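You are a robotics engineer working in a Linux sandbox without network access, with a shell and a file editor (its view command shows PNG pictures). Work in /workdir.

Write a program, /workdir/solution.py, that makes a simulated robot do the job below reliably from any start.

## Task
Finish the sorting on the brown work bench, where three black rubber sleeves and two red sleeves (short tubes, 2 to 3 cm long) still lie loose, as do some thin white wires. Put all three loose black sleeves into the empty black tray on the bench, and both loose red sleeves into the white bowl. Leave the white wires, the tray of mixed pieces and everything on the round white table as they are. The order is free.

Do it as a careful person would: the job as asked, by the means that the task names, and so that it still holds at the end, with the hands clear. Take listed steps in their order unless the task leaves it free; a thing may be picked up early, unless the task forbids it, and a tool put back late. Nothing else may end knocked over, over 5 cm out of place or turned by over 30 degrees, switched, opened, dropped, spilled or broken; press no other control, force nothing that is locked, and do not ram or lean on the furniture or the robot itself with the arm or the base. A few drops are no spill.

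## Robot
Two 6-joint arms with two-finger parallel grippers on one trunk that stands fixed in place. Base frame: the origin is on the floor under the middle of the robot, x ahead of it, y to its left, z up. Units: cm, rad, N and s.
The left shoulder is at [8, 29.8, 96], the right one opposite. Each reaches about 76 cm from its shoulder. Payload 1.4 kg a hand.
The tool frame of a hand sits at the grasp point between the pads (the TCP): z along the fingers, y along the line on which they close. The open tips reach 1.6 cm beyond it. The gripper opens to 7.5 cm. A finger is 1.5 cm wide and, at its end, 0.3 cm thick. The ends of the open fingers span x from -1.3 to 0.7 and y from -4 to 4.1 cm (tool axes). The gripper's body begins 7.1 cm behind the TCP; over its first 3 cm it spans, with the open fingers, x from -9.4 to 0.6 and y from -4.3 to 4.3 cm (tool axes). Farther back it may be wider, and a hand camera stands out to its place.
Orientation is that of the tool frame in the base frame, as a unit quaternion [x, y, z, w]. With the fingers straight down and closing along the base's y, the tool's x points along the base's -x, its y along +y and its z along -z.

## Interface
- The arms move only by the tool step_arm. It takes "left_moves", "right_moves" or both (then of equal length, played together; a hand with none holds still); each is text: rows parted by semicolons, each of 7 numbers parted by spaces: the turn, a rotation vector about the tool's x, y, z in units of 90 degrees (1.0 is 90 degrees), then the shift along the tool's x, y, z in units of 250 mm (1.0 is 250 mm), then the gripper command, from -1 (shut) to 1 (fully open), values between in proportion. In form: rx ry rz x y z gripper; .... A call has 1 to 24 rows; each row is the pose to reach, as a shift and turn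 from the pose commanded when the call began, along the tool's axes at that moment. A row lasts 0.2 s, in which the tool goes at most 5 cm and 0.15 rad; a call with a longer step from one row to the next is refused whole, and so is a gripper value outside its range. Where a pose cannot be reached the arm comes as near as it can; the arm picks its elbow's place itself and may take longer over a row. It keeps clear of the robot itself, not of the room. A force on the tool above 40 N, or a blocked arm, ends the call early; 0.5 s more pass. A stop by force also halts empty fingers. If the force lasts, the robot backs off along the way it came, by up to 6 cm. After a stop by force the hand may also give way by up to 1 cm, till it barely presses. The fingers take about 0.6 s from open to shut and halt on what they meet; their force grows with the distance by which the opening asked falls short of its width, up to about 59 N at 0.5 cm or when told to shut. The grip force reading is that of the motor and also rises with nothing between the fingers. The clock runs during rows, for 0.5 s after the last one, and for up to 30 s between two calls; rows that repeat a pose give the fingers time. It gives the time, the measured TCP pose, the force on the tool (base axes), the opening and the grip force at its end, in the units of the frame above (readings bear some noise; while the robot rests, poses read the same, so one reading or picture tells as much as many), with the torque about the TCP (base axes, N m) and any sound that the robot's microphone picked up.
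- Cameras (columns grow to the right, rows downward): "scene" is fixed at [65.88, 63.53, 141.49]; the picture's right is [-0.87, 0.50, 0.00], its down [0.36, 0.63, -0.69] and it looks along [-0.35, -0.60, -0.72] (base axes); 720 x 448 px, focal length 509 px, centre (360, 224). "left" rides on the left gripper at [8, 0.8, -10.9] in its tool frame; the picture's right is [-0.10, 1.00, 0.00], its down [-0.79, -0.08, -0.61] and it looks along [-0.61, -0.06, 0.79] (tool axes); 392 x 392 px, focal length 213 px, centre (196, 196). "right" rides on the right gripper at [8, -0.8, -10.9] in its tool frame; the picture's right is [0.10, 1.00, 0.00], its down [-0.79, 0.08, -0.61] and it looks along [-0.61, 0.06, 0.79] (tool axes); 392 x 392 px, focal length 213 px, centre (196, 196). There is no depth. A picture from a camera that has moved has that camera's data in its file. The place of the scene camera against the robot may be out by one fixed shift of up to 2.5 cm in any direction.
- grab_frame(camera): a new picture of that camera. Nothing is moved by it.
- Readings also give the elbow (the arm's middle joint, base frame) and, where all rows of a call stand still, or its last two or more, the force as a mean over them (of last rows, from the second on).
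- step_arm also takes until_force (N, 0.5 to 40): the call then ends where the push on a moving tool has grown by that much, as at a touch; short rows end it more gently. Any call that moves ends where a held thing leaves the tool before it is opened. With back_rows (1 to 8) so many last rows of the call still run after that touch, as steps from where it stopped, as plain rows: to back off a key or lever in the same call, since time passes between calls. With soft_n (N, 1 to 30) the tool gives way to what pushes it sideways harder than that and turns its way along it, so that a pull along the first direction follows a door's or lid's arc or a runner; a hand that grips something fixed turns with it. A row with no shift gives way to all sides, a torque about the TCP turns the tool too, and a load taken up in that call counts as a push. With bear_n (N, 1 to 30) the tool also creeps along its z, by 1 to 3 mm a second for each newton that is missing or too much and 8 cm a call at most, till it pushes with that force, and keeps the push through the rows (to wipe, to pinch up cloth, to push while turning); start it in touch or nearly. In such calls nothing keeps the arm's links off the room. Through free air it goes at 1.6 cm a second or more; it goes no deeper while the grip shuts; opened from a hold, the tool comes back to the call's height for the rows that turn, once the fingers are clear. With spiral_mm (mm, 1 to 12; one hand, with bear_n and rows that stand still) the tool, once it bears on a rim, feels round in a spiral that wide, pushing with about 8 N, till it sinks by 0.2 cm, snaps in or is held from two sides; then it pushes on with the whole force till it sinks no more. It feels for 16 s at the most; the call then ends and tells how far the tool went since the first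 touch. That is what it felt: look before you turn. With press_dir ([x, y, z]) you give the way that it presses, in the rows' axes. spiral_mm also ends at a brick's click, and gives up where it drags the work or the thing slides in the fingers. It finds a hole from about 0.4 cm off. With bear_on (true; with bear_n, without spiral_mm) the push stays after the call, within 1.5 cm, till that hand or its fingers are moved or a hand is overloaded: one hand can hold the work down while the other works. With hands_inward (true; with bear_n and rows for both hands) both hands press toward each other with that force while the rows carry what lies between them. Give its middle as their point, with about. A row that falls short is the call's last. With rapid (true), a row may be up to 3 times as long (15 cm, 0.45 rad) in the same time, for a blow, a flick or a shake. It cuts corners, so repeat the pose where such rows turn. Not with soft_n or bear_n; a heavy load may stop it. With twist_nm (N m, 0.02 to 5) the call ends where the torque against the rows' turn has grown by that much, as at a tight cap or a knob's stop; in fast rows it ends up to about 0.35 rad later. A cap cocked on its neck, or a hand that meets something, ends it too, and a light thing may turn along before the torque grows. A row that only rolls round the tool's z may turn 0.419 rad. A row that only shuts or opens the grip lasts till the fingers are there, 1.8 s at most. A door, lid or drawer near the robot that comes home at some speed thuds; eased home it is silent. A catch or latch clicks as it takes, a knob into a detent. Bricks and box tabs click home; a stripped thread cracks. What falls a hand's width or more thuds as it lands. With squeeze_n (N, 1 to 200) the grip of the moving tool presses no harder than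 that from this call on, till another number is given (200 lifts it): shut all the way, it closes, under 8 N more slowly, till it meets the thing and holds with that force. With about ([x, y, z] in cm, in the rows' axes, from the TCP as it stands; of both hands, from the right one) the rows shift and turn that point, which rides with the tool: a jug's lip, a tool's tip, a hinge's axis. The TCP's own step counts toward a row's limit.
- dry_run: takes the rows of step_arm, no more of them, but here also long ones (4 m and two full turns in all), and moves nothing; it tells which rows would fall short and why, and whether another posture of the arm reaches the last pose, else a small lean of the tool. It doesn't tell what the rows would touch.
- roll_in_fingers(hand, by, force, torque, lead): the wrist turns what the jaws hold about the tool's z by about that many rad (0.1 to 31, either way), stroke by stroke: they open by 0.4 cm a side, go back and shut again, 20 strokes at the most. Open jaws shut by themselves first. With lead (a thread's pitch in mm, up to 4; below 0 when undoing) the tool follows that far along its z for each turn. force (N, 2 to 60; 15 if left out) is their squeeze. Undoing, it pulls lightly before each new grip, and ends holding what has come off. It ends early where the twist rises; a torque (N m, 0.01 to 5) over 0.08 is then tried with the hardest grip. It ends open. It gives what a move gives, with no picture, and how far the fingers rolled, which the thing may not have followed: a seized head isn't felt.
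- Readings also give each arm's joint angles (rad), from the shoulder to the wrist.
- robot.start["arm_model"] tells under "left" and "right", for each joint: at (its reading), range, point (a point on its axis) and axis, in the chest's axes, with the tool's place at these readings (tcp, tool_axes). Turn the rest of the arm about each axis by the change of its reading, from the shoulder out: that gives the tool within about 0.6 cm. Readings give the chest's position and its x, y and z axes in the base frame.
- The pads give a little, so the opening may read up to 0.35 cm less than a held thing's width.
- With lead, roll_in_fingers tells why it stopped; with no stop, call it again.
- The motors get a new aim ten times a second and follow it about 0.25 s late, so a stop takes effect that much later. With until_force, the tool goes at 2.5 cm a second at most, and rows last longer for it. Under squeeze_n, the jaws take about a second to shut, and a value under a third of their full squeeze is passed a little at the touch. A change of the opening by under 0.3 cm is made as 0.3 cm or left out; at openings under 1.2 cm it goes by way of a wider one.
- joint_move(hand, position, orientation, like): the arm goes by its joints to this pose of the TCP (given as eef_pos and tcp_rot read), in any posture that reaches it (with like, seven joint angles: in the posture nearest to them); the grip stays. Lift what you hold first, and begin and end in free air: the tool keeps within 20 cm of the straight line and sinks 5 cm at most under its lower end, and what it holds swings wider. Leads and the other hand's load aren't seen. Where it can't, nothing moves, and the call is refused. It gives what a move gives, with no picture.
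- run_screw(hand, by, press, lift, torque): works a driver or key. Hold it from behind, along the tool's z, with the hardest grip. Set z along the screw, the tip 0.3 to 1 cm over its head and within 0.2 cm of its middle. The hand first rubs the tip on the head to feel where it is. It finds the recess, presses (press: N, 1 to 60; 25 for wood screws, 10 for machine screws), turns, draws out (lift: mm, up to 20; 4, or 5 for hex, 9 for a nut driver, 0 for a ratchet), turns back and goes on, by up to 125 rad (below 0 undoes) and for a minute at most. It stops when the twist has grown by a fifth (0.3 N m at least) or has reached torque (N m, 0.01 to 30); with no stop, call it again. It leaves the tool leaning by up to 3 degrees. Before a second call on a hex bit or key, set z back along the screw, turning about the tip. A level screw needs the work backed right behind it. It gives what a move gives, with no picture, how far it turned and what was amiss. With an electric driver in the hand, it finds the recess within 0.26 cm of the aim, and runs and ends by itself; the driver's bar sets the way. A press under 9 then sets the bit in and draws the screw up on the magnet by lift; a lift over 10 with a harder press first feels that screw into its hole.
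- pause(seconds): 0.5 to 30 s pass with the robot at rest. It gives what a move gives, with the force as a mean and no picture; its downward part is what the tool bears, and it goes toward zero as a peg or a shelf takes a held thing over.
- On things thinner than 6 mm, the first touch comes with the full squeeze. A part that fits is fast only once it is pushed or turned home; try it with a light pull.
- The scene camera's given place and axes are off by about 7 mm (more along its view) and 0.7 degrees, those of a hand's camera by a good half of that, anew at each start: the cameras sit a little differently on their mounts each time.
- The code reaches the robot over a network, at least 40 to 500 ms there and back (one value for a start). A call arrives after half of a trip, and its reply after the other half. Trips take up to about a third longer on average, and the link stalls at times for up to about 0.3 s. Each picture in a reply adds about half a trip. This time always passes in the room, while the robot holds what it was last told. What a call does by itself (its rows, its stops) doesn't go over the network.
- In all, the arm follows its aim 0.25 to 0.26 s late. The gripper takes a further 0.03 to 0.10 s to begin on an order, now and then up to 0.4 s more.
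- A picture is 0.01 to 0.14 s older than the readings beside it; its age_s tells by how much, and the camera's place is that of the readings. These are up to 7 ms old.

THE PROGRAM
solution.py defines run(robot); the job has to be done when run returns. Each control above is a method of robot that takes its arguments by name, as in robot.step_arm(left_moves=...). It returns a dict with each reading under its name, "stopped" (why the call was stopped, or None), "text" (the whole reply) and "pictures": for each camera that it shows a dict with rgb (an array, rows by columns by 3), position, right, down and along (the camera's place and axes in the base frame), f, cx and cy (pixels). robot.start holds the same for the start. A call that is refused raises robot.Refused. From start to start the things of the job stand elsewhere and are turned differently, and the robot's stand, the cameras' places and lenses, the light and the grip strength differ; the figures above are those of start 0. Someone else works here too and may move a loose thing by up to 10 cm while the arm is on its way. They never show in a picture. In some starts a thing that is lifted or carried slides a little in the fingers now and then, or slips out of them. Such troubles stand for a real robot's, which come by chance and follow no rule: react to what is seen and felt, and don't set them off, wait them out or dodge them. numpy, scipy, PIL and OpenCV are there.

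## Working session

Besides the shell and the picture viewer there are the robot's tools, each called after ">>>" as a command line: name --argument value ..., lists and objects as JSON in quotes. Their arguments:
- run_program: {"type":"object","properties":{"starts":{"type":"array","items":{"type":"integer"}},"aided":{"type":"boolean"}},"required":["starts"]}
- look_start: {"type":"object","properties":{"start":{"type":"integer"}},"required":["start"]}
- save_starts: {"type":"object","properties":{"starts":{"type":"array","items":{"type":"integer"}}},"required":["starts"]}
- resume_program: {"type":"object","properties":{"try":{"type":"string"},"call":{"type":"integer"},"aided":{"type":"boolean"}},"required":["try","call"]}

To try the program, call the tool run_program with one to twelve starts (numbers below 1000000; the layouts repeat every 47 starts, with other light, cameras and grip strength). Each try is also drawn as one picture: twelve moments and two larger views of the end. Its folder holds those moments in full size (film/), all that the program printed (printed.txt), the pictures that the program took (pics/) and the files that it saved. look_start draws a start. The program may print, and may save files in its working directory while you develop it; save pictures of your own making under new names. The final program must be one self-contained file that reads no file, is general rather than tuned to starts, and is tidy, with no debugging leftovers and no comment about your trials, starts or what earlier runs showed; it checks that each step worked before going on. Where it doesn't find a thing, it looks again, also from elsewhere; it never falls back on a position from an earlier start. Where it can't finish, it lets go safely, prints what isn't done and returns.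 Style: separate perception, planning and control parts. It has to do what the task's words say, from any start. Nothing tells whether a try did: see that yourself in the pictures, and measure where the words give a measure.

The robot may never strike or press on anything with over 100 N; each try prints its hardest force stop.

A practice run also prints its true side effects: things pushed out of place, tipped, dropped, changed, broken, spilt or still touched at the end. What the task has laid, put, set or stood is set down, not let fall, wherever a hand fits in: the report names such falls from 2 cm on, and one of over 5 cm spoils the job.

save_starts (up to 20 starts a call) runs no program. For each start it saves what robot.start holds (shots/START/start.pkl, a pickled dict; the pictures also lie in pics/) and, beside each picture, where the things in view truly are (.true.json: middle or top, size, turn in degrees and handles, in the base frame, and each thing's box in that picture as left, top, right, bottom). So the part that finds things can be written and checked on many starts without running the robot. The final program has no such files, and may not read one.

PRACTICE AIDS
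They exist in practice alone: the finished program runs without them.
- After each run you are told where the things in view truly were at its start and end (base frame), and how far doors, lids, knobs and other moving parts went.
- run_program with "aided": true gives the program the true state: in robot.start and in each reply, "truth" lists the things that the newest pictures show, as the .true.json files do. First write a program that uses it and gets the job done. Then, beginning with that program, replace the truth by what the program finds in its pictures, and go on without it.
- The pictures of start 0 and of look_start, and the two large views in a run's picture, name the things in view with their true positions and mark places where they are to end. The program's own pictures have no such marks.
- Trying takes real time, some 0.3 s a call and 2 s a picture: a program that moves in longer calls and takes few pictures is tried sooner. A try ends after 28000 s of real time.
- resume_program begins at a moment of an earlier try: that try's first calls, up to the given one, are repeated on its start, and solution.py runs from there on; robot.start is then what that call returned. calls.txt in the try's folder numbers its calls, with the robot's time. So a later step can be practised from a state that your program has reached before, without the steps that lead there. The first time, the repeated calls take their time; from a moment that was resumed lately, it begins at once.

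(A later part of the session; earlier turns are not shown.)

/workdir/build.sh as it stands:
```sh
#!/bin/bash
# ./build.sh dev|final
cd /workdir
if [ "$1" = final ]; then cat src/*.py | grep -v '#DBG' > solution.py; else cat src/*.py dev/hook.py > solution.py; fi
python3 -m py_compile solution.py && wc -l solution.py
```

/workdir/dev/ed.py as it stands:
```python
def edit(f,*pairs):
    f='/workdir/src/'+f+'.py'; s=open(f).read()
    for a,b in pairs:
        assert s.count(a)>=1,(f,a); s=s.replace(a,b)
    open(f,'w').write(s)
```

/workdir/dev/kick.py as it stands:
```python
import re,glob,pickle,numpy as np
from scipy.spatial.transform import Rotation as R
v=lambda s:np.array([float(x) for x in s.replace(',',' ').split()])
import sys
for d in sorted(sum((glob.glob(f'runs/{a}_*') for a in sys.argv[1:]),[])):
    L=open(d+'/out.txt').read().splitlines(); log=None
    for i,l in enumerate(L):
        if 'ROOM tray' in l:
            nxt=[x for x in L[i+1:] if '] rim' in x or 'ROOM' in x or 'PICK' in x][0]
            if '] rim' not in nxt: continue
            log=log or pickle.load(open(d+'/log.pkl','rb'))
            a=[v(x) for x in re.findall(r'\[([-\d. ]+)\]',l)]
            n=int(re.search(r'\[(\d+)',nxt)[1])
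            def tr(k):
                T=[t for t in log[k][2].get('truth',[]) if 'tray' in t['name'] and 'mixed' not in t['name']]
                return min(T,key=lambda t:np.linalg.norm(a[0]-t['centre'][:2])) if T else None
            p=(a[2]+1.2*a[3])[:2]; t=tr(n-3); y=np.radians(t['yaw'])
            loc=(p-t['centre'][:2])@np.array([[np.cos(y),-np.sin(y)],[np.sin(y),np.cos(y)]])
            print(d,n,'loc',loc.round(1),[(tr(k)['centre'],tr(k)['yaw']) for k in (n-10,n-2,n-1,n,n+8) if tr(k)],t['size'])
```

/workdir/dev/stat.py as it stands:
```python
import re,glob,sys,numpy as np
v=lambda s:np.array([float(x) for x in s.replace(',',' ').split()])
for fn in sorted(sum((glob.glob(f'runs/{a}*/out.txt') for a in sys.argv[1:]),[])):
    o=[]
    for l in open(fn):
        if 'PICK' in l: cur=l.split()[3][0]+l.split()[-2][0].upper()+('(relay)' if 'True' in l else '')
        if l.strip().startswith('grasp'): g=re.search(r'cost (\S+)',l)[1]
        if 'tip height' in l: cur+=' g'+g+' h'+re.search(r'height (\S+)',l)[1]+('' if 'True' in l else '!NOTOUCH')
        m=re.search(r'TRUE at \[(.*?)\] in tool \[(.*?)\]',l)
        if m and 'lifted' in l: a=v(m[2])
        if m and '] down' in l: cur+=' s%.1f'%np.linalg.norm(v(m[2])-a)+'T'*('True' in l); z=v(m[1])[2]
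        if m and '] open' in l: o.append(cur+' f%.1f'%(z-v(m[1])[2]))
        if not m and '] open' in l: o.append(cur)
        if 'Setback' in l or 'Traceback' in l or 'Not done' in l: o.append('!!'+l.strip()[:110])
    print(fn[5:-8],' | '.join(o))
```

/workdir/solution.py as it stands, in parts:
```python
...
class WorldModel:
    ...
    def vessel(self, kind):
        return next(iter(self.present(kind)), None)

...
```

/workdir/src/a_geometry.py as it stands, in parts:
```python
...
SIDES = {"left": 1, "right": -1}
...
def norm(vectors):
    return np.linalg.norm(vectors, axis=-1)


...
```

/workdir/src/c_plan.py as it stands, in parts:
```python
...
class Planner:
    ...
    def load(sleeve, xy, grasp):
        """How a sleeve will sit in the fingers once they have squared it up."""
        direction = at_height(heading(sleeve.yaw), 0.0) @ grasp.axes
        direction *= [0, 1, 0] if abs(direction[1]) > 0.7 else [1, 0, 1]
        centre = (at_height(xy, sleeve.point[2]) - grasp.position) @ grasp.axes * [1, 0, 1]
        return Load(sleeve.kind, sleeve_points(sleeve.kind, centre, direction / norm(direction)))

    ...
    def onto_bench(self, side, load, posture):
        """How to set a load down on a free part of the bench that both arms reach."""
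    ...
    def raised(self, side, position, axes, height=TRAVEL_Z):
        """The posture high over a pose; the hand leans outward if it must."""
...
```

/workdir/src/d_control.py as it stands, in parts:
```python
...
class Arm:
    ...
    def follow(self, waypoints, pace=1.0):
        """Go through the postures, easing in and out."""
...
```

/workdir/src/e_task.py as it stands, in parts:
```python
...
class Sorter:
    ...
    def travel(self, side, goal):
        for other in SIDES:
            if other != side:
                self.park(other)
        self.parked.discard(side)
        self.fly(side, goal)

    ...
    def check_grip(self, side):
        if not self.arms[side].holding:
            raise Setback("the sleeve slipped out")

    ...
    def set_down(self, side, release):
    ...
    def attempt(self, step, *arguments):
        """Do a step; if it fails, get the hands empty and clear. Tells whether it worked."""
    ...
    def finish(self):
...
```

```bash
cd /workdir && python3 - <<'E'
import pickle,numpy as np
log=pickle.load(open('runs/020_start72/log.pkl','rb'))
for k in range(55,95):
    n,a,r=log[k]
    T=[(t['centre'],t['yaw']) for t in r.get('truth',[]) if 'tray' in t['name'] and 'mixed' not in t['name']]
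    print(k,n,a.get('camera',''),r.get('right_eef_pos'),r.get('right_opening'),r.get('right_contact_force'),T)
E
cat runs/020_start72/printed.txt | tail; ls runs/020_start72 runs/020_start72/pics | head -40
```

```text
55 step_arm  [51.49, 1.94, 77.79] 3.01 [3.6, 0.3, -0.1] [([60.9, -30.9, 74.7], -8.0)]
56 step_arm  [51.31, 1.57, 82.37] 2.99 [2.9, 1.8, -2.0] [([60.9, -30.9, 74.7], -8.0)]
57 step_arm  [51.31, 1.57, 82.37] 2.99 [1.3, 0.0, -2.3] [([60.9, -30.9, 74.7], -8.0)]
58 grab_frame right None None None [([60.9, -30.9, 74.7], -8.0)]
59 step_arm  [52.94, -28.95, 82.68] 2.99 [1.3, 0.7, 0.0] [([60.9, -30.9, 74.7], -8.0)]
60 step_arm  [52.93, -28.94, 82.69] 2.99 [3.8, 1.7, -0.2] [([60.9, -30.9, 74.7], -8.0)]
61 grab_frame right None None None [([60.9, -30.9, 74.7], -8.0)]
62 step_arm  [52.93, -28.95, 82.69] 2.99 [4.5, 1.0, -1.2] [([60.9, -30.9, 74.7], -8.0)]
63 step_arm  [53.24, -28.9, 79.43] 2.99 [-0.7, 0.1, 1.4] [([61.5, -22.8, 74.7], -8.0)]
64 step_arm  [53.07, -28.94, 78.62] 2.99 [-0.4, 0.4, 1.7] [([61.5, -22.8, 74.7], -8.0)]
65 step_arm  [53.15, -28.95, 78.55] 2.99 [0.5, 0.1, 3.7] [([61.6, -22.8, 74.7], -8.0)]
66 step_arm  [53.4, -29.02, 78.48] 2.99 [-1.3, 0.6, 5.9] [([61.8, -22.9, 74.7], -8.0)]
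67 step_arm  [53.57, -29.07, 78.42] 2.99 [0.6, 0.8, 6.1] [([62.0, -22.9, 74.8], -8.0)]
68 step_arm  [53.75, -29.23, 78.36] 2.99 [-2.1, 0.5, 8.3] [([62.2, -23.0, 75.0], -8.0)]
69 step_arm  [53.86, -29.48, 78.23] 2.99 [-3.8, 0.4, 8.7] [([62.4, -23.2, 75.4], -8.0)]
70 step_arm  [54.33, -29.76, 77.9] 3.01 [-2.0, -1.0, 6.4] [([62.9, -23.5, 76.8], -8.0)]
71 step_arm  [54.09, -29.53, 77.04] 2.99 [0.0, 0.0, 6.0] [([63.1, -24.2, 78.6], -12.0)]
72 step_arm  [54.1, -29.54, 77.05] 2.99 [1.6, -0.2, 4.2] [([63.1, -24.1, 78.6], -12.0)]
73 step_arm  [54.11, -29.51, 77.06] 2.99 [3.0, 0.5, 5.7] [([63.1, -24.1, 78.6], -12.0)]
74 step_arm  [54.11, -29.52, 77.06] 2.99 [2.6, 0.5, 4.8] [([63.1, -24.1, 78.6], -12.0)]
75 step_arm  [54.12, -29.53, 77.06] 2.99 [-0.8, 0.5, 3.7] [([63.1, -24.1, 78.6], -12.0)]
76 step_arm  [54.12, -29.54, 77.08] 2.99 [0.9, 0.1, 2.9] [([63.2, -24.1, 78.6], -12.0)]
77 step_arm  [54.14, -29.49, 77.11] 2.99 [0.1, 0.3, 2.0] [([63.2, -24.1, 78.6], -12.0)]
78 step_arm  [54.13, -29.49, 77.1] 2.99 [1.1, 0.2, 1.6] [([63.1, -24.1, 78.6], -12.0)]
79 step_arm  [54.12, -29.47, 77.1] 2.99 [1.4, 0.7, 1.7] [([63.1, -24.1, 78.6], -12.0)]
80 step_arm  [54.11, -29.45, 77.11] 2.99 [0.7, 0.5, 2.8] [([63.1, -24.1, 78.6], -12.0)]
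81 step_arm  [54.03, -29.46, 77.1] 2.99 [2.7, 0.3, 0.5] [([63.1, -24.1, 78.6], -13.0)]
82 step_arm  [54.0, -29.44, 77.1] 2.99 [1.4, 0.2, 0.9] [([63.1, -24.1, 78.6], -13.0)]
83 step_arm  [53.77, -29.43, 77.14] 2.99 [2.9, 0.0, 0.4] [([63.0, -24.3, 78.7], -14.0)]
84 step_arm  [53.56, -29.35, 77.35] 0.23 [-1.5, -1.2, 1.0] [([62.3, -23.2, 79.3], -7.0)]
85 step_arm  [53.57, -29.31, 77.37] 0.25 [0.4, 0.2, 0.8] [([62.3, -23.2, 79.3], -7.0)]
86 step_arm  [53.17, -29.29, 77.35] 0.25 [7.5, -0.8, 0.0] [([61.9, -23.2, 79.4], -7.0)]
87 step_arm  [52.17, -29.06, 77.33] 0.25 [4.5, -0.4, 0.8] [([60.9, -23.1, 79.4], -7.0)]
88 step_arm  [51.23, -28.91, 77.3] 0.25 [4.2, 0.3, 1.7] [([59.9, -22.9, 79.4], -8.0)]
89 step_arm  [50.23, -28.71, 77.32] 0.25 [5.4, -0.7, 0.5] [([58.9, -22.7, 79.4], -8.0)]
90 step_arm  [49.36, -28.48, 77.31] 0.25 [7.9, 0.8, 0.0] [([58.1, -22.5, 79.5], -8.0)]
91 step_arm  [48.34, -28.2, 77.3] 0.25 [4.5, 0.1, 0.7] [([57.0, -22.2, 79.5], -8.0)]
92 step_arm  [48.1, -28.19, 77.22] 2.97 [4.0, -0.7, 1.4] [([57.4, -21.3, 78.6], 0.0)]
93 step_arm  [47.71, -28.29, 82.38] 2.97 [2.5, 0.3, -1.0] [([56.3, -20.3, 74.7], 4.0)]
94 step_arm  [47.72, -28.31, 82.37] 2.97 [-0.2, 1.2, -1.9] [([56.3, -20.3, 74.7], 4.0)]
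runs/020_start72:
calls.txt
film
film.png
log.pkl
out.txt
pics
printed.txt
solution.py

runs/020_start72/pics:
000_left.json
000_left.png
000_right.json
000_right.png
000_scene.json
000_scene.png
006_scene.json
006_scene.png
010_left.json
010_left.png
014_left.json
014_left.png
019_left.json
019_left.png
023_left.json
023_left.png
029_right.json
029_right.png
034_right.json
034_right.png
038_right.json
038_right.png
044_right.json
044_right.png
049_right.json
049_right.png
072_right.json
072_right.png
076_right.json
```

```bash
cd /workdir && python3 - <<'E'
import sys; sys.path.insert(0,'dev')
from ed import edit
edit('c_plan',
('''        """Where to take a vessel by its rim to draw it along; a pinched corner would twist it."""
''','''        """Where to take a vessel by its rim to draw it along: a tray at the middle of a side."""
'''),
('shape.straight + shape.corner + 0.7)','shape.straight + shape.corner + 0.1)'),
('''                 + (np.cross(outward, rim - vessel.point)[:, 2] / 3) ** 2
''',''))
E
./build.sh dev && cat dev/hook_crowd.py >> solution.py
```

```text
1640 solution.py
```

>>> run_program --starts '[69,75,63,62,21,119]' --aided true

```text
start 69: the program ran to its end; ended at 425 s after 258 calls; force stops 0; side effects: none; picture: runs/021_start69/film.png
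truly, at the start (base frame, cm): black sleeve middle [45.9, 1.1, 72.6], turned 90.0 degrees; spare tray middle [66.3, -3.2, 74.7], turned -107.0 degrees; black sleeve middle [38.5, 4.4, 72.6], turned 27.0 degrees; black sleeve middle [44.9, -12.2, 72.6], turned -126.0 degrees; red sleeve middle [41.6, 36.2, 72.4], turned -25.0 degrees; cereal bowl middle [67.7, 20.4, 75.4], turned 92.0 degrees; red sleeve middle [42.9, 26.0, 72.4], turned -134.0 degrees; white wire middle [44.0, 16.6, 72.1], turned 0.0 degrees; white wire middle [48.0, -18.9, 72.1], turned -30.0 degrees; white wire middle [58.0, -16.9, 72.1], turned -90.0 degrees
truly, at the end (base frame, cm): black sleeve middle [64.9, -1.4, 73.0], turned -18.0 degrees; spare tray middle [66.3, -3.1, 74.7], turned -108.0 degrees; black sleeve middle [64.2, -4.8, 73.0], turned -29.0 degrees; black sleeve middle [67.4, -6.0, 73.0], turned -113.0 degrees; red sleeve middle [68.6, 20.3, 73.2], turned -11.0 degrees; cereal bowl middle [67.7, 20.4, 75.4], turned 92.0 degrees; red sleeve middle [66.7, 19.6, 73.2], turned 158.0 degrees; white wire middle [44.0, 16.6, 72.1], turned 0.0 degrees; white wire middle [48.0, -18.9, 72.1], turned -30.0 degrees

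start 75: the program ran to its end; ended at 503 s after 299 calls; force stops 0; side effects: none; picture: runs/021_start75/film.png
truly, at the start (base frame, cm): black sleeve middle [44.3, -5.4, 72.6], turned -37.0 degrees; spare tray middle [67.6, -27.1, 74.7], turned 176.0 degrees; black sleeve middle [43.0, -30.1, 72.6], turned 95.0 degrees; black sleeve middle [53.9, -39.8, 72.6], turned 174.0 degrees; red sleeve middle [44.9, -11.4, 72.4], turned -64.0 degrees; cereal bowl middle [66.9, -2.9, 75.4], turned -66.0 degrees; red sleeve middle [45.4, 9.8, 72.4], turned -2.0 degrees; white wire middle [49.0, -8.8, 72.1], turned 0.0 degrees; white wire middle [53.0, -44.3, 72.1], turned -30.0 degrees
truly, at the end (base frame, cm): black sleeve middle [68.8, -24.1, 73.0], turned -86.0 degrees; spare tray middle [64.3, -27.5, 74.7], turned 177.0 degrees; black sleeve middle [63.6, -25.2, 73.0], turned 80.0 degrees; black sleeve middle [61.2, -30.6, 73.0], turned 180.0 degrees; red sleeve middle [67.8, -2.6, 73.2], turned 23.0 degrees; cereal bowl middle [66.9, -2.9, 75.4], turned -66.0 degrees; red sleeve middle [68.7, -1.3, 73.2], turned -10.0 degrees; white wire middle [53.0, -44.3, 72.1], turned -30.0 degrees; white wire middle [49.0, -8.8, 72.1], turned 0.0 degrees

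start 63: the program ran to its end; ended at 599 s after 331 calls; force stops 0; side effects: none; picture: runs/021_start63/film.png
truly, at the start (base frame, cm): black sleeve middle [44.8, 0.2, 72.6], turned 69.0 degrees; spare tray middle [72.1, -16.6, 74.7], turned -1.0 degrees; black sleeve middle [46.1, -8.4, 72.6], turned -47.0 degrees; black sleeve middle [59.0, -21.0, 72.6], turned -169.0 degrees; red sleeve middle [38.0, 14.2, 72.4], turned 159.0 degrees; cereal bowl middle [62.5, 7.5, 75.4], turned 10.0 degrees; red sleeve middle [58.7, 26.8, 72.4], turned 28.0 degrees; white wire middle [44.0, 6.4, 72.1], turned 0.0 degrees; white wire middle [48.0, -29.1, 72.1], turned -30.0 degrees; white wire middle [58.0, -27.1, 72.1], turned -90.0 degrees
truly, at the end (base frame, cm): black sleeve middle [69.8, -10.8, 73.0], turned 16.0 degrees; spare tray middle [70.4, -16.3, 74.7], turned -4.0 degrees; black sleeve middle [68.9, -16.7, 73.0], turned -10.0 degrees; black sleeve middle [71.7, -19.1, 73.0], turned -159.0 degrees; red sleeve middle [68.6, 2.4, 73.2], turned 37.0 degrees; cereal bowl middle [67.0, 1.1, 75.4], turned 5.0 degrees; red sleeve middle [68.2, -0.3, 73.2], turned -26.0 degrees; white wire middle [48.0, -29.1, 72.1], turned -30.0 degrees; white wire middle [44.0, 6.4, 72.1], turned 0.0 degrees; white wire middle [58.0, -27.1, 72.1], turned -90.0 degrees

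start 62: the program ran to its end; ended at 503 s after 278 calls; force stops 0; side effects: none; picture: runs/021_start62/film.png
truly, at the start (base frame, cm): black sleeve middle [35.3, -12.1, 72.6], turned 16.0 degrees; spare tray middle [65.9, -20.4, 74.7], turned 129.0 degrees; black sleeve middle [49.2, -10.9, 72.6], turned 164.0 degrees; black sleeve middle [33.8, -19.2, 72.6], turned 29.0 degrees; red sleeve middle [46.0, -1.2, 72.4], turned -155.0 degrees; cereal bowl middle [61.3, 3.7, 75.4], turned -136.0 degrees; red sleeve middle [44.7, 31.0, 72.4], turned -140.0 degrees; white wire middle [39.0, 1.7, 72.1], turned 0.0 degrees; white wire middle [43.0, -33.8, 72.1], turned -30.0 degrees; white wire middle [53.0, -31.8, 72.1], turned -90.0 degrees
truly, at the end (base frame, cm): black sleeve middle [65.0, -22.8, 73.0], turned 56.0 degrees; spare tray middle [65.9, -20.2, 74.7], turned 129.0 degrees; black sleeve middle [65.7, -17.0, 73.0], turned 126.0 degrees; black sleeve middle [62.5, -20.4, 73.0], turned 51.0 degrees; red sleeve middle [56.3, 1.6, 73.2], turned -52.0 degrees; cereal bowl middle [56.4, 2.4, 75.4], turned -137.0 degrees; red sleeve middle [58.7, 1.9, 73.2], turned -159.0 degrees; white wire middle [43.0, -33.8, 72.1], turned -30.0 degrees; white wire middle [53.0, -31.8, 72.1], turned -90.0 degrees

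start 21: the program ran to its end; ended at 541 s after 302 calls; force stops 0; side effects: none; picture: runs/021_start21/film.png
truly, at the start (base frame, cm): black sleeve middle [51.5, 3.9, 72.6], turned -121.0 degrees; spare tray middle [69.9, -5.1, 74.7], turned 58.0 degrees; black sleeve middle [48.4, -14.4, 72.6], turned -73.0 degrees; black sleeve middle [38.1, -13.9, 72.6], turned 171.0 degrees; red sleeve middle [38.7, 21.9, 72.4], turned -69.0 degrees; cereal bowl middle [63.0, 28.5, 75.4], turned 33.0 degrees; red sleeve middle [48.5, 25.4, 72.4], turned -106.0 degrees; white wire middle [44.0, 15.4, 72.1], turned 0.0 degrees; white wire middle [48.0, -20.1, 72.1], turned -30.0 degrees; white wire middle [58.0, -18.1, 72.1], turned -90.0 degrees
truly, at the end (base frame, cm): black sleeve middle [73.1, -6.3, 73.0], turned -116.0 degrees; spare tray middle [69.9, -5.1, 74.7], turned 58.0 degrees; black sleeve middle [70.5, -5.1, 73.0], turned 20.0 degrees; black sleeve middle [70.4, -1.2, 73.0], turned 127.0 degrees; red sleeve middle [58.8, 25.7, 73.2], turned -42.0 degrees; cereal bowl middle [60.6, 27.9, 75.4], turned 32.0 degrees; red sleeve middle [62.3, 27.7, 73.2], turned -47.0 degrees; white wire middle [44.0, 15.4, 72.1], turned 0.0 degrees; white wire middle [48.0, -20.1, 72.1], turned -30.0 degrees

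start 119: the program ran to its end; ended at 509 s after 313 calls; force stops 0; side effects: cereal bowl was pushed out of place; picture: runs/021_start119/film.png
truly, at the start (base frame, cm): black sleeve middle [40.6, -24.4, 72.6], turned -61.0 degrees; spare tray middle [60.9, -30.9, 74.7], turned -8.0 degrees; black sleeve middle [33.3, -28.8, 72.6], turned 17.0 degrees; black sleeve middle [43.8, -34.5, 72.6], turned 45.0 degrees; red sleeve middle [46.8, 7.3, 72.4], turned 88.0 degrees; cereal bowl middle [64.1, -8.0, 75.4], turned -11.0 degrees; red sleeve middle [51.4, 5.5, 72.4], turned 180.0 degrees; white wire middle [39.0, -13.3, 72.1], turned 0.0 degrees; white wire middle [43.0, -48.8, 72.1], turned -30.0 degrees; white wire middle [53.0, -46.8, 72.1], turned -90.0 degrees
truly, at the end (base frame, cm): black sleeve middle [50.4, -34.8, 73.0], turned -95.0 degrees; spare tray middle [57.7, -31.8, 74.7], turned -14.0 degrees; black sleeve middle [55.5, -30.6, 73.0], turned -15.0 degrees; black sleeve middle [58.0, -32.2, 73.0], turned 89.0 degrees; red sleeve middle [58.0, -2.9, 73.2], turned 41.0 degrees; cereal bowl middle [58.2, -2.9, 75.4], turned -10.0 degrees; red sleeve middle [57.5, -1.2, 73.2], turned 152.0 degrees; white wire middle [43.0, -48.8, 72.1], turned -30.0 degrees; white wire middle [39.0, -13.3, 72.1], turned 0.0 degrees; white wire middle [53.0, -46.8, 72.1], turned -90.0 degrees
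```

```bash
cd /workdir; python3 dev/kick.py 021; python3 dev/stat.py 021; for d in runs/021_*; do echo "== $d"; grep -E "CROWD |ROOM| rim |drawn|Setback" $d/out.txt | cut -c1-160; done
```

```text
runs/021_start119 65 loc [-7.9  0.6] [([60.9, -30.9, 74.7], -8.0), ([60.9, -30.9, 74.7], -8.0), ([60.5, -31.2, 75.0], -11.0), ([60.5, -31.2, 75.0], -11.0), ([56.0, -31.0, 74.7], -11.0)] [16.2, 16.2, 5.5]
runs/021_start119 202 loc [-7.8  0.5] [([55.5, -31.0, 74.7], -11.0), ([55.5, -31.0, 74.7], -11.0), ([55.2, -31.5, 75.1], -14.0), ([55.2, -31.5, 75.0], -14.0), ([57.9, -31.8, 74.7], -14.0)] [16.2, 16.2, 5.5]
runs/021_start63 59 loc [-8.   0.4] [([72.1, -16.6, 74.7], -1.0), ([72.1, -16.6, 74.7], -1.0), ([71.8, -17.0, 75.0], -4.0), ([71.8, -17.0, 75.0], -4.0), ([70.6, -17.0, 74.7], -4.0)] [16.2, 16.2, 5.5]
runs/021_start75 47 loc [7.9 0.4] [([67.6, -27.1, 74.7], 176.0), ([67.6, -27.1, 74.7], 176.0), ([67.3, -26.5, 75.0], -180.0), ([67.3, -26.6, 75.0], -180.0), ([62.4, -29.5, 74.7], -180.0)] [16.2, 16.2, 5.5]
runs/021_start75 228 loc [0.5 7.9] [([62.4, -29.5, 74.7], -180.0), ([62.4, -29.5, 74.7], -180.0), ([62.9, -29.4, 74.9], 177.0), ([62.9, -29.4, 74.9], 177.0), ([64.3, -27.5, 74.7], 177.0)] [16.2, 16.2, 5.5]
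021_start119 bR g0.1 h0.32 s0.2 f0.1 | bR g0.1 h0.16 s0.3 f0.3 | rR g0.4 h0.20 s0.4 f0.3 | bR g1.0 h0.08 s0.2 f0.8 | rR g1.8 h0.07 s0.1 f0.5
021_start21 rL g0.1 h0.07 s0.3 f0.6 | bR g0.1 h-0.10 s0.7 f1.1 | bR g0.1 h-0.02 s0.7 f0.8 | bR g0.4 h0.20 s0.7 f0.7 | rL g0.1 h0.01 s0.4 f0.5
021_start62 rL g0.6 h0.02 s0.3 f0.9 | bR g0.1 h0.26 s0.4 f0.4 | bR g0.1 h-0.00 s0.4 f0.7 | bR g0.1 h0.05 s0.3 f0.8 | rL g0.1 h0.16 s0.4 f0.7
021_start63 !!Setback: the bowl is not where it was | bR g0.0 h0.22 s0.5 f1.0 | bR g0.1 h0.03 s0.9 f0.9 | !!Setback: the sleeve is not where it was | rR g0.3 h0.28 s0.7 f1.1 | rL g0.2 h0.24 s0.6 f1.0 | bR g4.0 h0.00 s0.6 f0.4
021_start69 bR g0.1 h0.11 s0.4 f0.7 | bR g0.1 h0.02 s0.6 f0.7 | bR g0.0 h0.12 s0.6 f0.8 | rL g0.1 h0.07 s0.5 f0.8 | rL g0.1 h0.08 s0.4 f0.6
021_start75 bR g0.1 h0.08 s0.5 f0.3 | bR g0.1 h-0.09 s0.5 f0.9 | rR g0.1 h0.08 s0.8 f1.1 | rR g0.4 h0.00 s0.6 f1.1 | bR g0.3 h-0.02 s0.3 f0.1
== runs/021_start119
CROWD bowl [-6.89  5.79  0.  ]
[31 t73] ROOM bowl [63.95 -7.74] [-6.89  5.79  0.  ] right [57.85 -3.78 78.51] [ 0.39  0.21 -0.9 ] cost 0.9
   [41 t88] onto rim [ 0.08 -0.   -0.03] TRUE at [51.4, 5.5, 72.4] in tool [-1.5  11.88  4.74]
   [43 t92] rim 1.0 27.9 ERR [-0.14  0.27] yaw 8
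   [51 t102] drawn ERR [-1.14  0.96] yaw 7
CROWD tray [-5.32  0.94  0.  ]
[53 t102] ROOM tray [ 60.99 -30.65] [-5.32  0.94  0.  ] right [ 52.98 -29.19  77.39] [ 0.15 -0.03 -0.99] cost 0.1
   [63 t117] onto rim [-0.01  0.03 -0.3 ] TRUE at [43.8, -34.5, 72.6] in tool [6.96 8.62 3.17]
   [65 t122] rim 0.27 15.9 ERR [0.51 0.45] yaw 0
   [73 t132] drawn ERR [-0.31  1.19] yaw 0
[188 t304] ROOM tray [ 55.63 -30.93] [ 2.95 -0.52  0.  ] right [ 47.73 -28.94  77.39] [ 0.14 -0.04 -0.99] cost 0.2
   [200 t328] onto rim [ 0.02  0.05 -0.32] TRUE at [53.3, -28.9, 73.0] in tool [-1.34 -4.68  4.87]
   [202 t332] rim 0.27 15.8 ERR [0.42 0.59] yaw 3
   [210 t342] drawn ERR [0.68 0.37] yaw 3
== runs/021_start21
CROWD bowl [-6.11 -1.08  0.  ]
[33 t78] ROOM bowl [62.73 28.72] [-6.11 -1.08  0.  ] left [55.59 27.32 78.68] [ 0.19  0.04 -0.98] cost 0.2
   [45 t99] onto rim [-0.06  0.02 -0.32] TRUE at [48.5, 25.4, 72.4] in tool [-0.32 -8.36  4.33]
   [47 t104] rim 0.57 16.4 ERR [0.09 0.2 ] yaw -40
   [55 t114] drawn ERR [-1.21  0.12] yaw -39
[218 t393] ROOM bowl [57.76 27.71] [3.94 0.69 0.  ] left [50.62 26.26 78.68] [ 0.19  0.04 -0.98] cost 0.2
   [231 t421] onto rim [-0.05  0.01 -0.25] TRUE at [48.5, 25.4, 72.4] in tool [-0.32 -3.39  5.46]
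   [233 t426] rim 0.57 17.8 ERR [-0.15  0.2 ] yaw -29
   [241 t436] drawn ERR [1.09 0.49] yaw -28
== runs/021_start62
CROWD bowl [-6.5  -1.15  0.  ]
[33 t76] ROOM bowl [61.02  3.68] [-6.5  -1.15  0.  ] left [53.83  2.5  78.59] [ 0.25 -0.23 -0.94] cost 0.6
   [45 t97] onto rim [-0.03 -0.17 -0.1 ] TRUE at [46.0, -1.2, 72.4] in tool [-0.38 -9.48  4.53]
   [47 t102] rim 0.87 30.2 ERR [-0.13  0.02] yaw -46
   [55 t114] drawn ERR [-1.83  0.07] yaw -45
== runs/021_start63
CROWD bowl [-8.83 -5.1   0.  ]
[33 t75] ROOM bowl [62.51  7.51] [-8.83 -5.1   0.  ] left [55.73  4.89 78.59] [ 0.29 -0.17 -0.94] cost 0.7
Setback: the bowl is not where it was
CROWD tray [-2.2  0.   0. ]
[45 t96] ROOM tray [ 72.07 -16.78] [-2.2  0.   0. ] right [ 63.94 -16.34  77.38] [ 0.16  0.27 -0.95] cost 1.1
   [57 t118] onto rim [ 0.22  0.09 -0.14] TRUE at [59.0, -21.0, 72.6] in tool [-5.91 -5.52  2.3 ]
   [59 t122] rim 0.27 16.0 ERR [0.3  0.25] yaw 3
   [67 t134] drawn ERR [-0.7   0.25] yaw 3
Setback: the sleeve is not where it was
== runs/021_start69
== runs/021_start75
CROWD tray [-5.72 -3.3   0.  ]
[35 t76] ROOM tray [ 67.67 -26.92] [-5.72 -3.3   0.  ] right [ 59.53 -26.9   77.39] [ 0.15  0.   -0.99] cost 2.8
   [45 t90] onto rim [ 0.04  0.   -0.2 ] TRUE at [53.9, -39.8, 72.6] in tool [-12.81  -6.45   3.72]
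   [47 t95] rim 0.26 16.8 ERR [ 0.27 -0.37] yaw -5
   [55 t104] drawn ERR [-0.54 -0.77] yaw -5
[216 t371] ROOM tray [ 62.58 -29.42] [1.5 2.6 0. ] right [ 61.4  -37.49  77.22] [ 0.41  0.11 -0.9 ] cost 1.2
   [226 t388] onto rim [-0.02  0.02 -0.21] TRUE at [53.9, -39.8, 72.6] in tool [ 8.32 -3.36  0.57]
   [228 t392] rim 0.26 16.3 ERR [-0.34 -0.02] yaw 2
   [236 t402] drawn ERR [-0.24  0.67] yaw 2
```

```bash
cd /workdir && python3 - <<'E'
import sys; sys.path.insert(0,'dev')
from ed import edit
edit('e_task',
('''    def lower(self, side, target):
        arm = self.arms[side]
        arm.follow(''','''    def go_over(self, side, target):
        self.travel(side, self.planner.raised(side, target.position, target.axes))

    def lower(self, side, target):
        arm = self.arms[side]
        self.go_over(side, target)
        arm.follow('''),
('''        self.travel(side, self.planner.raised(side, grip.position, grip.axes))
        if not self.confirm_vessel''','''        self.go_over(side, grip)
        if not self.confirm_vessel'''),
('''        self.travel(side, self.planner.raised(side, grip.position, grip.axes))
        self.lower(side, grip)''','''        self.lower(side, grip)'''),
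('''            self.travel(side, self.planner.raised(side, release.position, release.axes))
            self.check_grip(side)
            if confirmed:
                self.set_down(side, release)
                return
''','''            if confirmed:
                self.set_down(side, release)
                return
            self.go_over(side, release)
            self.check_grip(side)
'''),
('''        release = (self.planner.onto_bench(side, self.load, self.arms[side].posture)
                   or self.planner.tried[-1])
        self.travel(side, self.planner.raised(side, release.position, release.axes))
        self.set_down(side, release)
''','''        release = self.planner.onto_bench(side, self.load, self.arms[side].posture)
        self.set_down(side, release or self.planner.tried[-1])
'''),
('''    def finish(self):
        for side in sorted(SIDES.keys() - self.parked):
''','''    def finish(self):
        """Put back what is still held, get the hands clear and tell how the job stands."""
        for side in sorted(SIDES.keys() - self.parked):
            if self.load:
                self.attempt(self.set_down, side, self.planner.tried[-1])
'''))
E
cat dev/ev.py; grep -l "force on the tool" runs/01[2-9]*/out.txt runs/02*/out.txt runs/017*/printed.txt; grep -ih "hardest\|stop" runs/020_start72/calls.txt runs/017_start22/calls.txt | head
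```

```text
import sys,pickle,glob,numpy as np
for d in sys.argv[1:]:
  for p in sorted(glob.glob('runs/'+d+'/log.pkl')):
    L=pickle.load(open(p,'rb'))
    for i,(n,k,r) in enumerate(L):
        if isinstance(r,dict) and r.get('stopped'):
            print('=====',p,i)
            for j in range(i-2,i+3):
                n,k,r=L[j]
                side='left' if 'left_moves' in k else 'right'
                print(j,n,{a:b for a,b in k.items() if 'moves' not in a},r['clock'],r[side+'_eef_pos'],r[side+'_contact_force'],r[side+'_opening'],r[side+'_finger_force'],r['stopped'])
                T=[t for t in r.get('truth',[]) if 'sleeve' in t['name']]
                if T:
                    t=min(T,key=lambda t:np.linalg.norm(np.array(r[side+'_eef_pos'])-t['centre'])); print('      ',t['name'],t['centre'],t.get('yaw'))
            print(L[i][2]['text'][:900])
runs/013_start11/out.txt
runs/013_start5/out.txt
runs/020_start75/out.txt
runs/017_start22/printed.txt
```

```bash
cd /workdir && for r in 012 013 014 015 016 018 019 020 021; do python3 dev/ev.py "${r}_*" 2>&1 | cut -c1-190 | head -24; done
```

```text
===== runs/013_start11/log.pkl 52
50 step_arm {} 106.7 [44.29, -1.3, 73.66] [-6.0, -2.8, 5.1] 2.82 0.3 None
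       black sleeve [44.4, -1.1, 72.6] -13.0
51 step_arm {} 107.8 [44.28, -1.28, 73.71] [-5.1, -2.9, 2.5] 2.79 0.1 None
       black sleeve [44.4, -1.1, 72.6] -13.0
52 step_arm {'squeeze_n': 14} 110.0 [44.22, -1.33, 73.99] [-0.1, -0.6, -0.6] 0.82 12.3 stopped in row 1 (right hand): the force on the tool passed its limit at 40 N (the readings are from af
       black sleeve [44.2, -1.3, 72.9] -12.0
53 step_arm {} 111.2 [44.22, -1.33, 73.98] [1.0, -0.2, 0.0] 0.82 11.8 None
       black sleeve [44.2, -1.3, 72.9] -12.0
54 step_arm {} 113.6 [43.95, -1.62, 82.06] [-4.7, -3.9, -1.9] 0.82 12.1 None
       black sleeve [43.9, -1.5, 80.9] -12.0
clock: 110.0
left_eef_pos: [22.16, 36.13, 96.92]
left_tcp_rot: [-0.174, 0.985, 0.002, 0.002]
left_contact_force: [-0.4, -0.1, -0.8]
left_mean force: [1.14, 0.34, 0.14]
left_moment: [0.02, -0.01, -0.02]
left_opening: 2.86
left_finger_force: 0.2
left_joint angles: [-0.356, -0.216, 0.0, 2.059, 1.293, 1.574, -0.007]
left_elbow: [2.6, 28.71, 121.81]
right_eef_pos: [44.22, -1.33, 73.99]
right_tcp_rot: [0.096, 0.995, -0.01, -0.006]
right_contact_force: [-0.1, -0.6, -0.6]
===== runs/015_start17/log.pkl 137
135 step_arm {} 255.7 [40.35, 25.52, 73.48] [-2.2, 0.2, 9.6] 2.49 0.2 None
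       red sleeve [40.5, 25.7, 72.4] -174.0
136 step_arm {} 257.1 [40.34, 25.48, 73.54] [2.2, -0.1, 2.4] 2.49 0.1 None
       red sleeve [40.5, 25.7, 72.4] -174.0
137 step_arm {'squeeze_n': 6} 259.1 [40.94, 25.64, 74.3] [-2.6, 1.5, 2.7] 0.81 0.1 stopped in row 1 (left hand): the force on the tool passed its limit at 40 N (the readings are from after t
       red sleeve [40.2, 26.2, 72.4] 173.0
138 step_arm {'squeeze_n': 16} 261.2 [40.91, 25.65, 74.22] [-1.2, 0.6, 2.5] 0.0 45.4 None
       red sleeve [40.2, 26.2, 72.4] 173.0
139 step_arm {} 262.6 [40.9, 25.65, 74.21] [-0.3, 0.8, 1.6] 0.0 44.9 None
       red sleeve [40.2, 26.2, 72.4] 173.0
clock: 259.1
left_eef_pos: [40.94, 25.64, 74.3]
left_tcp_rot: [-0.053, 0.999, 0.008, 0.004]
left_contact_force: [-2.6, 1.5, 2.7]
left_mean force: [0.18, 0.45, 4.46]
left_moment: [0.04, -0.02, 0.0]
left_opening: 0.81
left_finger_force: 0.1
left_joint angles: [0.106, 0.77, 0.0, 1.758, 0.607, 1.588, 0.213]
left_elbow: [26.29, 27.8, 114.88]
right_eef_pos: [22.05, -35.98, 97.01]
right_tcp_rot: [0.18, 0.984, -0.001, -0.001]
right_contact_force: [0.1, 0.8, 0.4]
===== runs/016_start54/log.pkl 56
54 step_arm {'squeeze_n': 16} 103.2 [49.89, -18.35, 73.4] [-0.5, -0.5, 3.2] 0.67 40.6 None
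       black sleeve [49.6, -18.2, 72.6] -87.0
55 step_arm {} 105.4 [49.53, -18.45, 81.83] [0.3, -0.1, -2.0] 0.67 40.9 None
       black sleeve [49.3, -18.2, 80.9] -87.0
56 step_arm {} 115.7 [70.07, -8.77, 83.32] [-1.4, -0.7, -0.3] 0.0 38.9 the held thing left the tool
       black sleeve [76.2, -6.6, 73.0] -162.0
57 step_arm {} 116.7 [70.07, -8.77, 83.32] [-0.3, -0.1, 0.1] 0.0 39.4 None
       black sleeve [76.2, -6.6, 73.0] -162.0
58 step_arm {'squeeze_n': 16} 118.5 [70.08, -8.78, 83.32] [-2.4, -1.4, 1.1] 1.8 0.1 None
       black sleeve [76.2, -6.6, 73.0] -162.0
clock: 115.7
left_eef_pos: [21.96, 36.07, 97.01]
left_tcp_rot: [-0.18, 0.984, 0.004, -0.002]
left_contact_force: [-0.1, -0.3, -0.4]
left_mean force: [1.27, 0.24, 0.36]
left_moment: [0.05, 0.04, -0.01]
left_opening: 2.84
left_finger_force: 0.1
left_joint angles: [-0.356, -0.216, 0.0, 2.058, 1.302, 1.58, 0.005]
left_elbow: [2.6, 28.7, 121.79]
right_eef_pos: [70.07, -8.77, 83.32]
right_tcp_rot: [-0.109, 0.902, 0.075, 0.411]
right_contact_force: [-1.4, -0.7, -0.3]
===== runs/018_start22/log.pkl 137
135 step_arm {} 222.8 [38.64, 4.31, 73.99] [0.9, 0.0, 0.6] 2.96 0.0 None
       black sleeve [38.5, 4.4, 72.6] 27.0
136 step_arm {} 224.0 [38.5, 4.17, 74.02] [-2.8, -3.4, 0.5] 2.96 0.1 None
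       black sleeve [38.5, 4.4, 72.6] 27.0
137 step_arm {'squeeze_n': 6} 226.8 [38.48, 4.06, 74.23] [2.4, 2.3, 1.0] 0.68 30.2 stopped in row 4 (right hand): the force on the tool passed its limit at 40 N (the readings are from after 
       black sleeve [38.3, 4.1, 72.8] 26.0
138 step_arm {'squeeze_n': 16} 228.6 [38.5, 4.05, 74.22] [1.3, 0.0, 0.2] 0.68 29.8 None
       black sleeve [38.3, 4.1, 72.8] 26.0
139 step_arm {} 231.0 [38.38, 3.83, 82.72] [7.6, 7.6, -1.6] 0.68 29.9 None
       black sleeve [38.1, 4.0, 81.2] 26.0
clock: 226.8
left_eef_pos: [21.95, 35.99, 97.02]
left_tcp_rot: [-0.176, 0.984, -0.002, 0.0]
left_contact_force: [-0.6, 0.8, 0.3]
left_mean force: [0.22, -0.03, -0.03]
left_moment: [-0.02, -0.04, -0.01]
left_opening: 2.86
left_finger_force: 0.1
left_joint angles: [-0.361, -0.22, 0.0, 2.059, 1.302, 1.567, -0.007]
left_elbow: [2.49, 28.7, 121.79]
right_eef_pos: [38.48, 4.06, 74.23]
right_tcp_rot: [-0.276, 0.961, -0.006, -0.007]
right_contact_force: [2.4, 2.3, 1.0]
===== runs/019_start62/log.pkl 101
99 step_arm {} 188.7 [35.56, -13.0, 73.7] [-3.1, -2.3, 9.7] 2.96 0.6 None
       black sleeve [35.3, -12.1, 72.6] 16.0
100 step_arm {} 189.8 [35.57, -13.02, 73.73] [1.4, 0.5, 1.1] 2.96 0.0 None
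       black sleeve [35.3, -12.1, 72.6] 16.0
101 step_arm {'squeeze_n': 6} 192.7 [35.76, -12.96, 73.92] [-0.5, -1.4, 0.5] 0.65 41.9 stopped in row 3 (right hand): the force on the tool passed its limit at 40 N (the readings are from af
       black sleeve [35.5, -12.1, 72.8] 14.0
102 step_arm {'squeeze_n': 16} 194.4 [35.76, -12.96, 73.91] [-0.4, 0.0, 1.1] 0.65 42.4 None
       black sleeve [35.5, -12.1, 72.8] 14.0
103 step_arm {} 196.8 [35.36, -13.21, 82.16] [0.4, -0.1, -1.9] 0.65 42.2 None
       black sleeve [35.1, -12.3, 81.0] 15.0
clock: 192.7
left_eef_pos: [22.19, 35.92, 96.99]
left_tcp_rot: [-0.177, 0.984, -0.002, 0.0]
left_contact_force: [0.8, -0.1, -0.3]
left_mean force: [1.04, 0.1, 0.18]
left_moment: [0.01, -0.01, 0.0]
left_opening: 3.04
left_finger_force: 0.0
left_joint angles: [-0.354, -0.213, 0.0, 2.054, 1.3, 1.567, 0.002]
left_elbow: [2.71, 28.8, 121.81]
right_eef_pos: [35.76, -12.96, 73.92]
right_tcp_rot: [-0.152, 0.988, -0.011, -0.032]
right_contact_force: [-0.5, -1.4, 0.5]
===== runs/020_start75/log.pkl 87
85 step_arm {} 154.1 [43.8, -4.25, 73.7] [-5.1, -1.9, 4.2] 2.98 0.3 None
       black sleeve [44.3, -5.4, 72.6] -37.0
86 step_arm {'squeeze_n': 6} 157.2 [43.49, -4.51, 73.63] [-0.3, -0.9, 4.4] 0.95 6.0 None
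       black sleeve [44.0, -5.7, 72.6] -37.0
87 step_arm {'squeeze_n': 16} 158.0 [43.81, -4.29, 73.89] [-1.8, -0.8, 2.1] 0.75 18.3 stopped in row 2 (right hand): the force on the tool passed its limit at 40 N (the readings are from aft
       black sleeve [44.4, -5.5, 72.7] -36.0
88 step_arm {} 159.1 [43.76, -4.18, 73.91] [0.7, 0.4, 0.1] 0.75 19.2 None
       black sleeve [44.4, -5.5, 72.7] -36.0
89 step_arm {} 160.1 [43.76, -4.18, 73.91] [0.9, 1.8, 0.6] 0.75 19.2 None
       black sleeve [44.4, -5.5, 72.7] -36.0
clock: 158.0
left_eef_pos: [22.12, 36.02, 96.93]
left_tcp_rot: [-0.178, 0.984, -0.002, 0.001]
left_contact_force: [-0.8, 0.3, 0.4]
left_mean force: [0.28, 0.8, -0.23]
left_moment: [-0.01, -0.02, 0.0]
left_opening: 2.81
left_finger_force: 0.0
left_joint angles: [-0.36, -0.216, 0.0, 2.059, 1.297, 1.567, -0.002]
left_elbow: [2.59, 28.71, 121.79]
right_eef_pos: [43.81, -4.29, 73.89]
right_tcp_rot: [0.299, 0.953, 0.027, 0.035]
right_contact_force: [-1.8, -0.8, 2.1]
```

```bash
cd /workdir && python3 - <<'E'
import pickle,glob,numpy as np
L=pickle.load(open('runs/019_start62/log.pkl','rb')); print(L[101][2]['text'][-700:]); print(L[101][2].keys())
rows=[]
for p in sorted(glob.glob('runs/01[5689]*/log.pkl')+glob.glob('runs/02*/log.pkl')):
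    L=pickle.load(open(p,'rb'))
    for i,(n,k,r) in enumerate(L):
        if k.get('squeeze_n')==6 and L[i+1][1].get('squeeze_n')==16:
            s='left' if 'left_moves' in k else 'right'; r2=L[i+1][2]
            if r[s+'_eef_pos'][2]>76: continue
            T=[t for t in r.get('truth',[]) if 'sleeve' in t['name']]
            t=min(T,key=lambda t:np.linalg.norm(np.array(r[s+'_eef_pos'])-t['centre']))
            rows.append((t['name'][0],r[s+'_opening'],r[s+'_finger_force'],r2[s+'_opening'],r2[s+'_finger_force'],bool(r['stopped']),bool(r2['stopped']),t['centre'][2]))
for c in 'br':
    A=np.array([r[1:] for r in rows if r[0]==c],float); print(c,len(A))
    print(np.percentile(A,[0,5,25,50,75,90,95,100],axis=0).round(2)); print('stops',A[:,4:6].sum(0), 'over',(A[:,1]>15).mean(),(A[:,3]>25).mean())
E
grep -i "force\|N " runs/017_start22/printed.txt; tail -3 runs/017_start22/calls.txt
```

```text
t_eef_pos: [35.76, -12.96, 73.92]
right_tcp_rot: [-0.152, 0.988, -0.011, -0.032]
right_contact_force: [-0.5, -1.4, 0.5]
right_mean force: [-2.2, -1.53, 3.41]
right_moment: [0.01, -0.05, 0.03]
right_opening: 0.65
right_finger_force: 41.9
right_joint angles: [0.496, 0.813, 0.0, 1.714, 0.684, 1.571, 0.19]
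right_elbow: [24.59, -19.9, 114.2]
right joints allow a turn about the tool's z of: [1.92, -2.269]
chest position: [-0.0, -0.01, 96.0]
chest axes: [[1.0, 0.0, 0.0], [0.0, 1.0, 0.0], [0.0, 0.0, 1.0]]
stops so far: 1, the hardest at 40 N
stopped in row 3 (right hand): the force on the tool passed its limit at 40 N (the readings are from after the stop); the commanded pose is now the measured one
dict_keys(['stopped', 'text', 'clock', 'left_eef_pos', 'left_tcp_rot', 'left_contact_force', 'left_mean force', 'left_moment', 'left_opening', 'left_finger_force', 'left_joint angles', 'left_elbow', 'right_eef_pos', 'right_tcp_rot', 'right_contact_force', 'right_mean force', 'right_moment', 'right_opening', 'right_finger_force', 'right_joint angles', 'right_elbow', "right joints allow a turn about the tool's z of", 'chest position', 'chest axes', 'stops so far', 'stopped in row 3 (right hand)', 'truth', 'pictures'])
b 125
[[ 0.    0.1   0.    0.1   0.    0.   72.5 ]
 [ 0.65  4.    0.65 13.44  0.    0.   72.6 ]
 [ 0.67  7.1   0.67 23.6   0.    0.   72.6 ]
 [ 0.85  9.2   0.69 30.3   0.    0.   72.6 ]
 [ 0.9  39.1   0.73 39.    0.    0.   72.7 ]
 [ 0.94 46.14  0.78 45.96  0.    0.   72.7 ]
 [ 0.97 48.06  0.8  47.96  0.    0.   72.8 ]
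 [ 1.02 51.1   0.87 51.3   1.    1.   73.2 ]]
stops [3. 1.] over 0.424 0.704
r 86
[[ 0.    0.1   0.    0.1   0.    0.   72.4 ]
 [ 0.63  5.93  0.62 14.48  0.    0.   72.4 ]
 [ 0.65  9.33  0.64 21.02  0.    0.   72.4 ]
 [ 0.66 22.45  0.65 40.25  0.    0.   72.4 ]
 [ 0.69 42.92  0.66 45.98  0.    0.   72.4 ]
 [ 0.71 48.65  0.68 48.85  0.    0.   72.4 ]
 [ 0.72 50.5   0.68 50.28  0.    0.   72.5 ]
 [ 2.3  50.9   2.29 51.3   1.    0.   72.7 ]]
stops [1. 0.] over 0.6162790697674418 0.6511627906976745
Setback: stopped in row 2 (right hand): the force on the tool passed its limit at 40 N (the readings are from after the stop); the commanded pose is now the measured one
Done: the black sleeves are in the tray and the red ones in the bowl.
294 487.2 s grab_frame
295 491.8 s step_arm
296 492.8 s joint_move
```

```bash
cd /workdir && ./build.sh final && awk 'length>100' solution.py; python3 -m pyflakes solution.py 2>&1 | head; ./build.sh dev
```

```text
1592 solution.py
python3.13: No module named pyflakes
1644 solution.py
```

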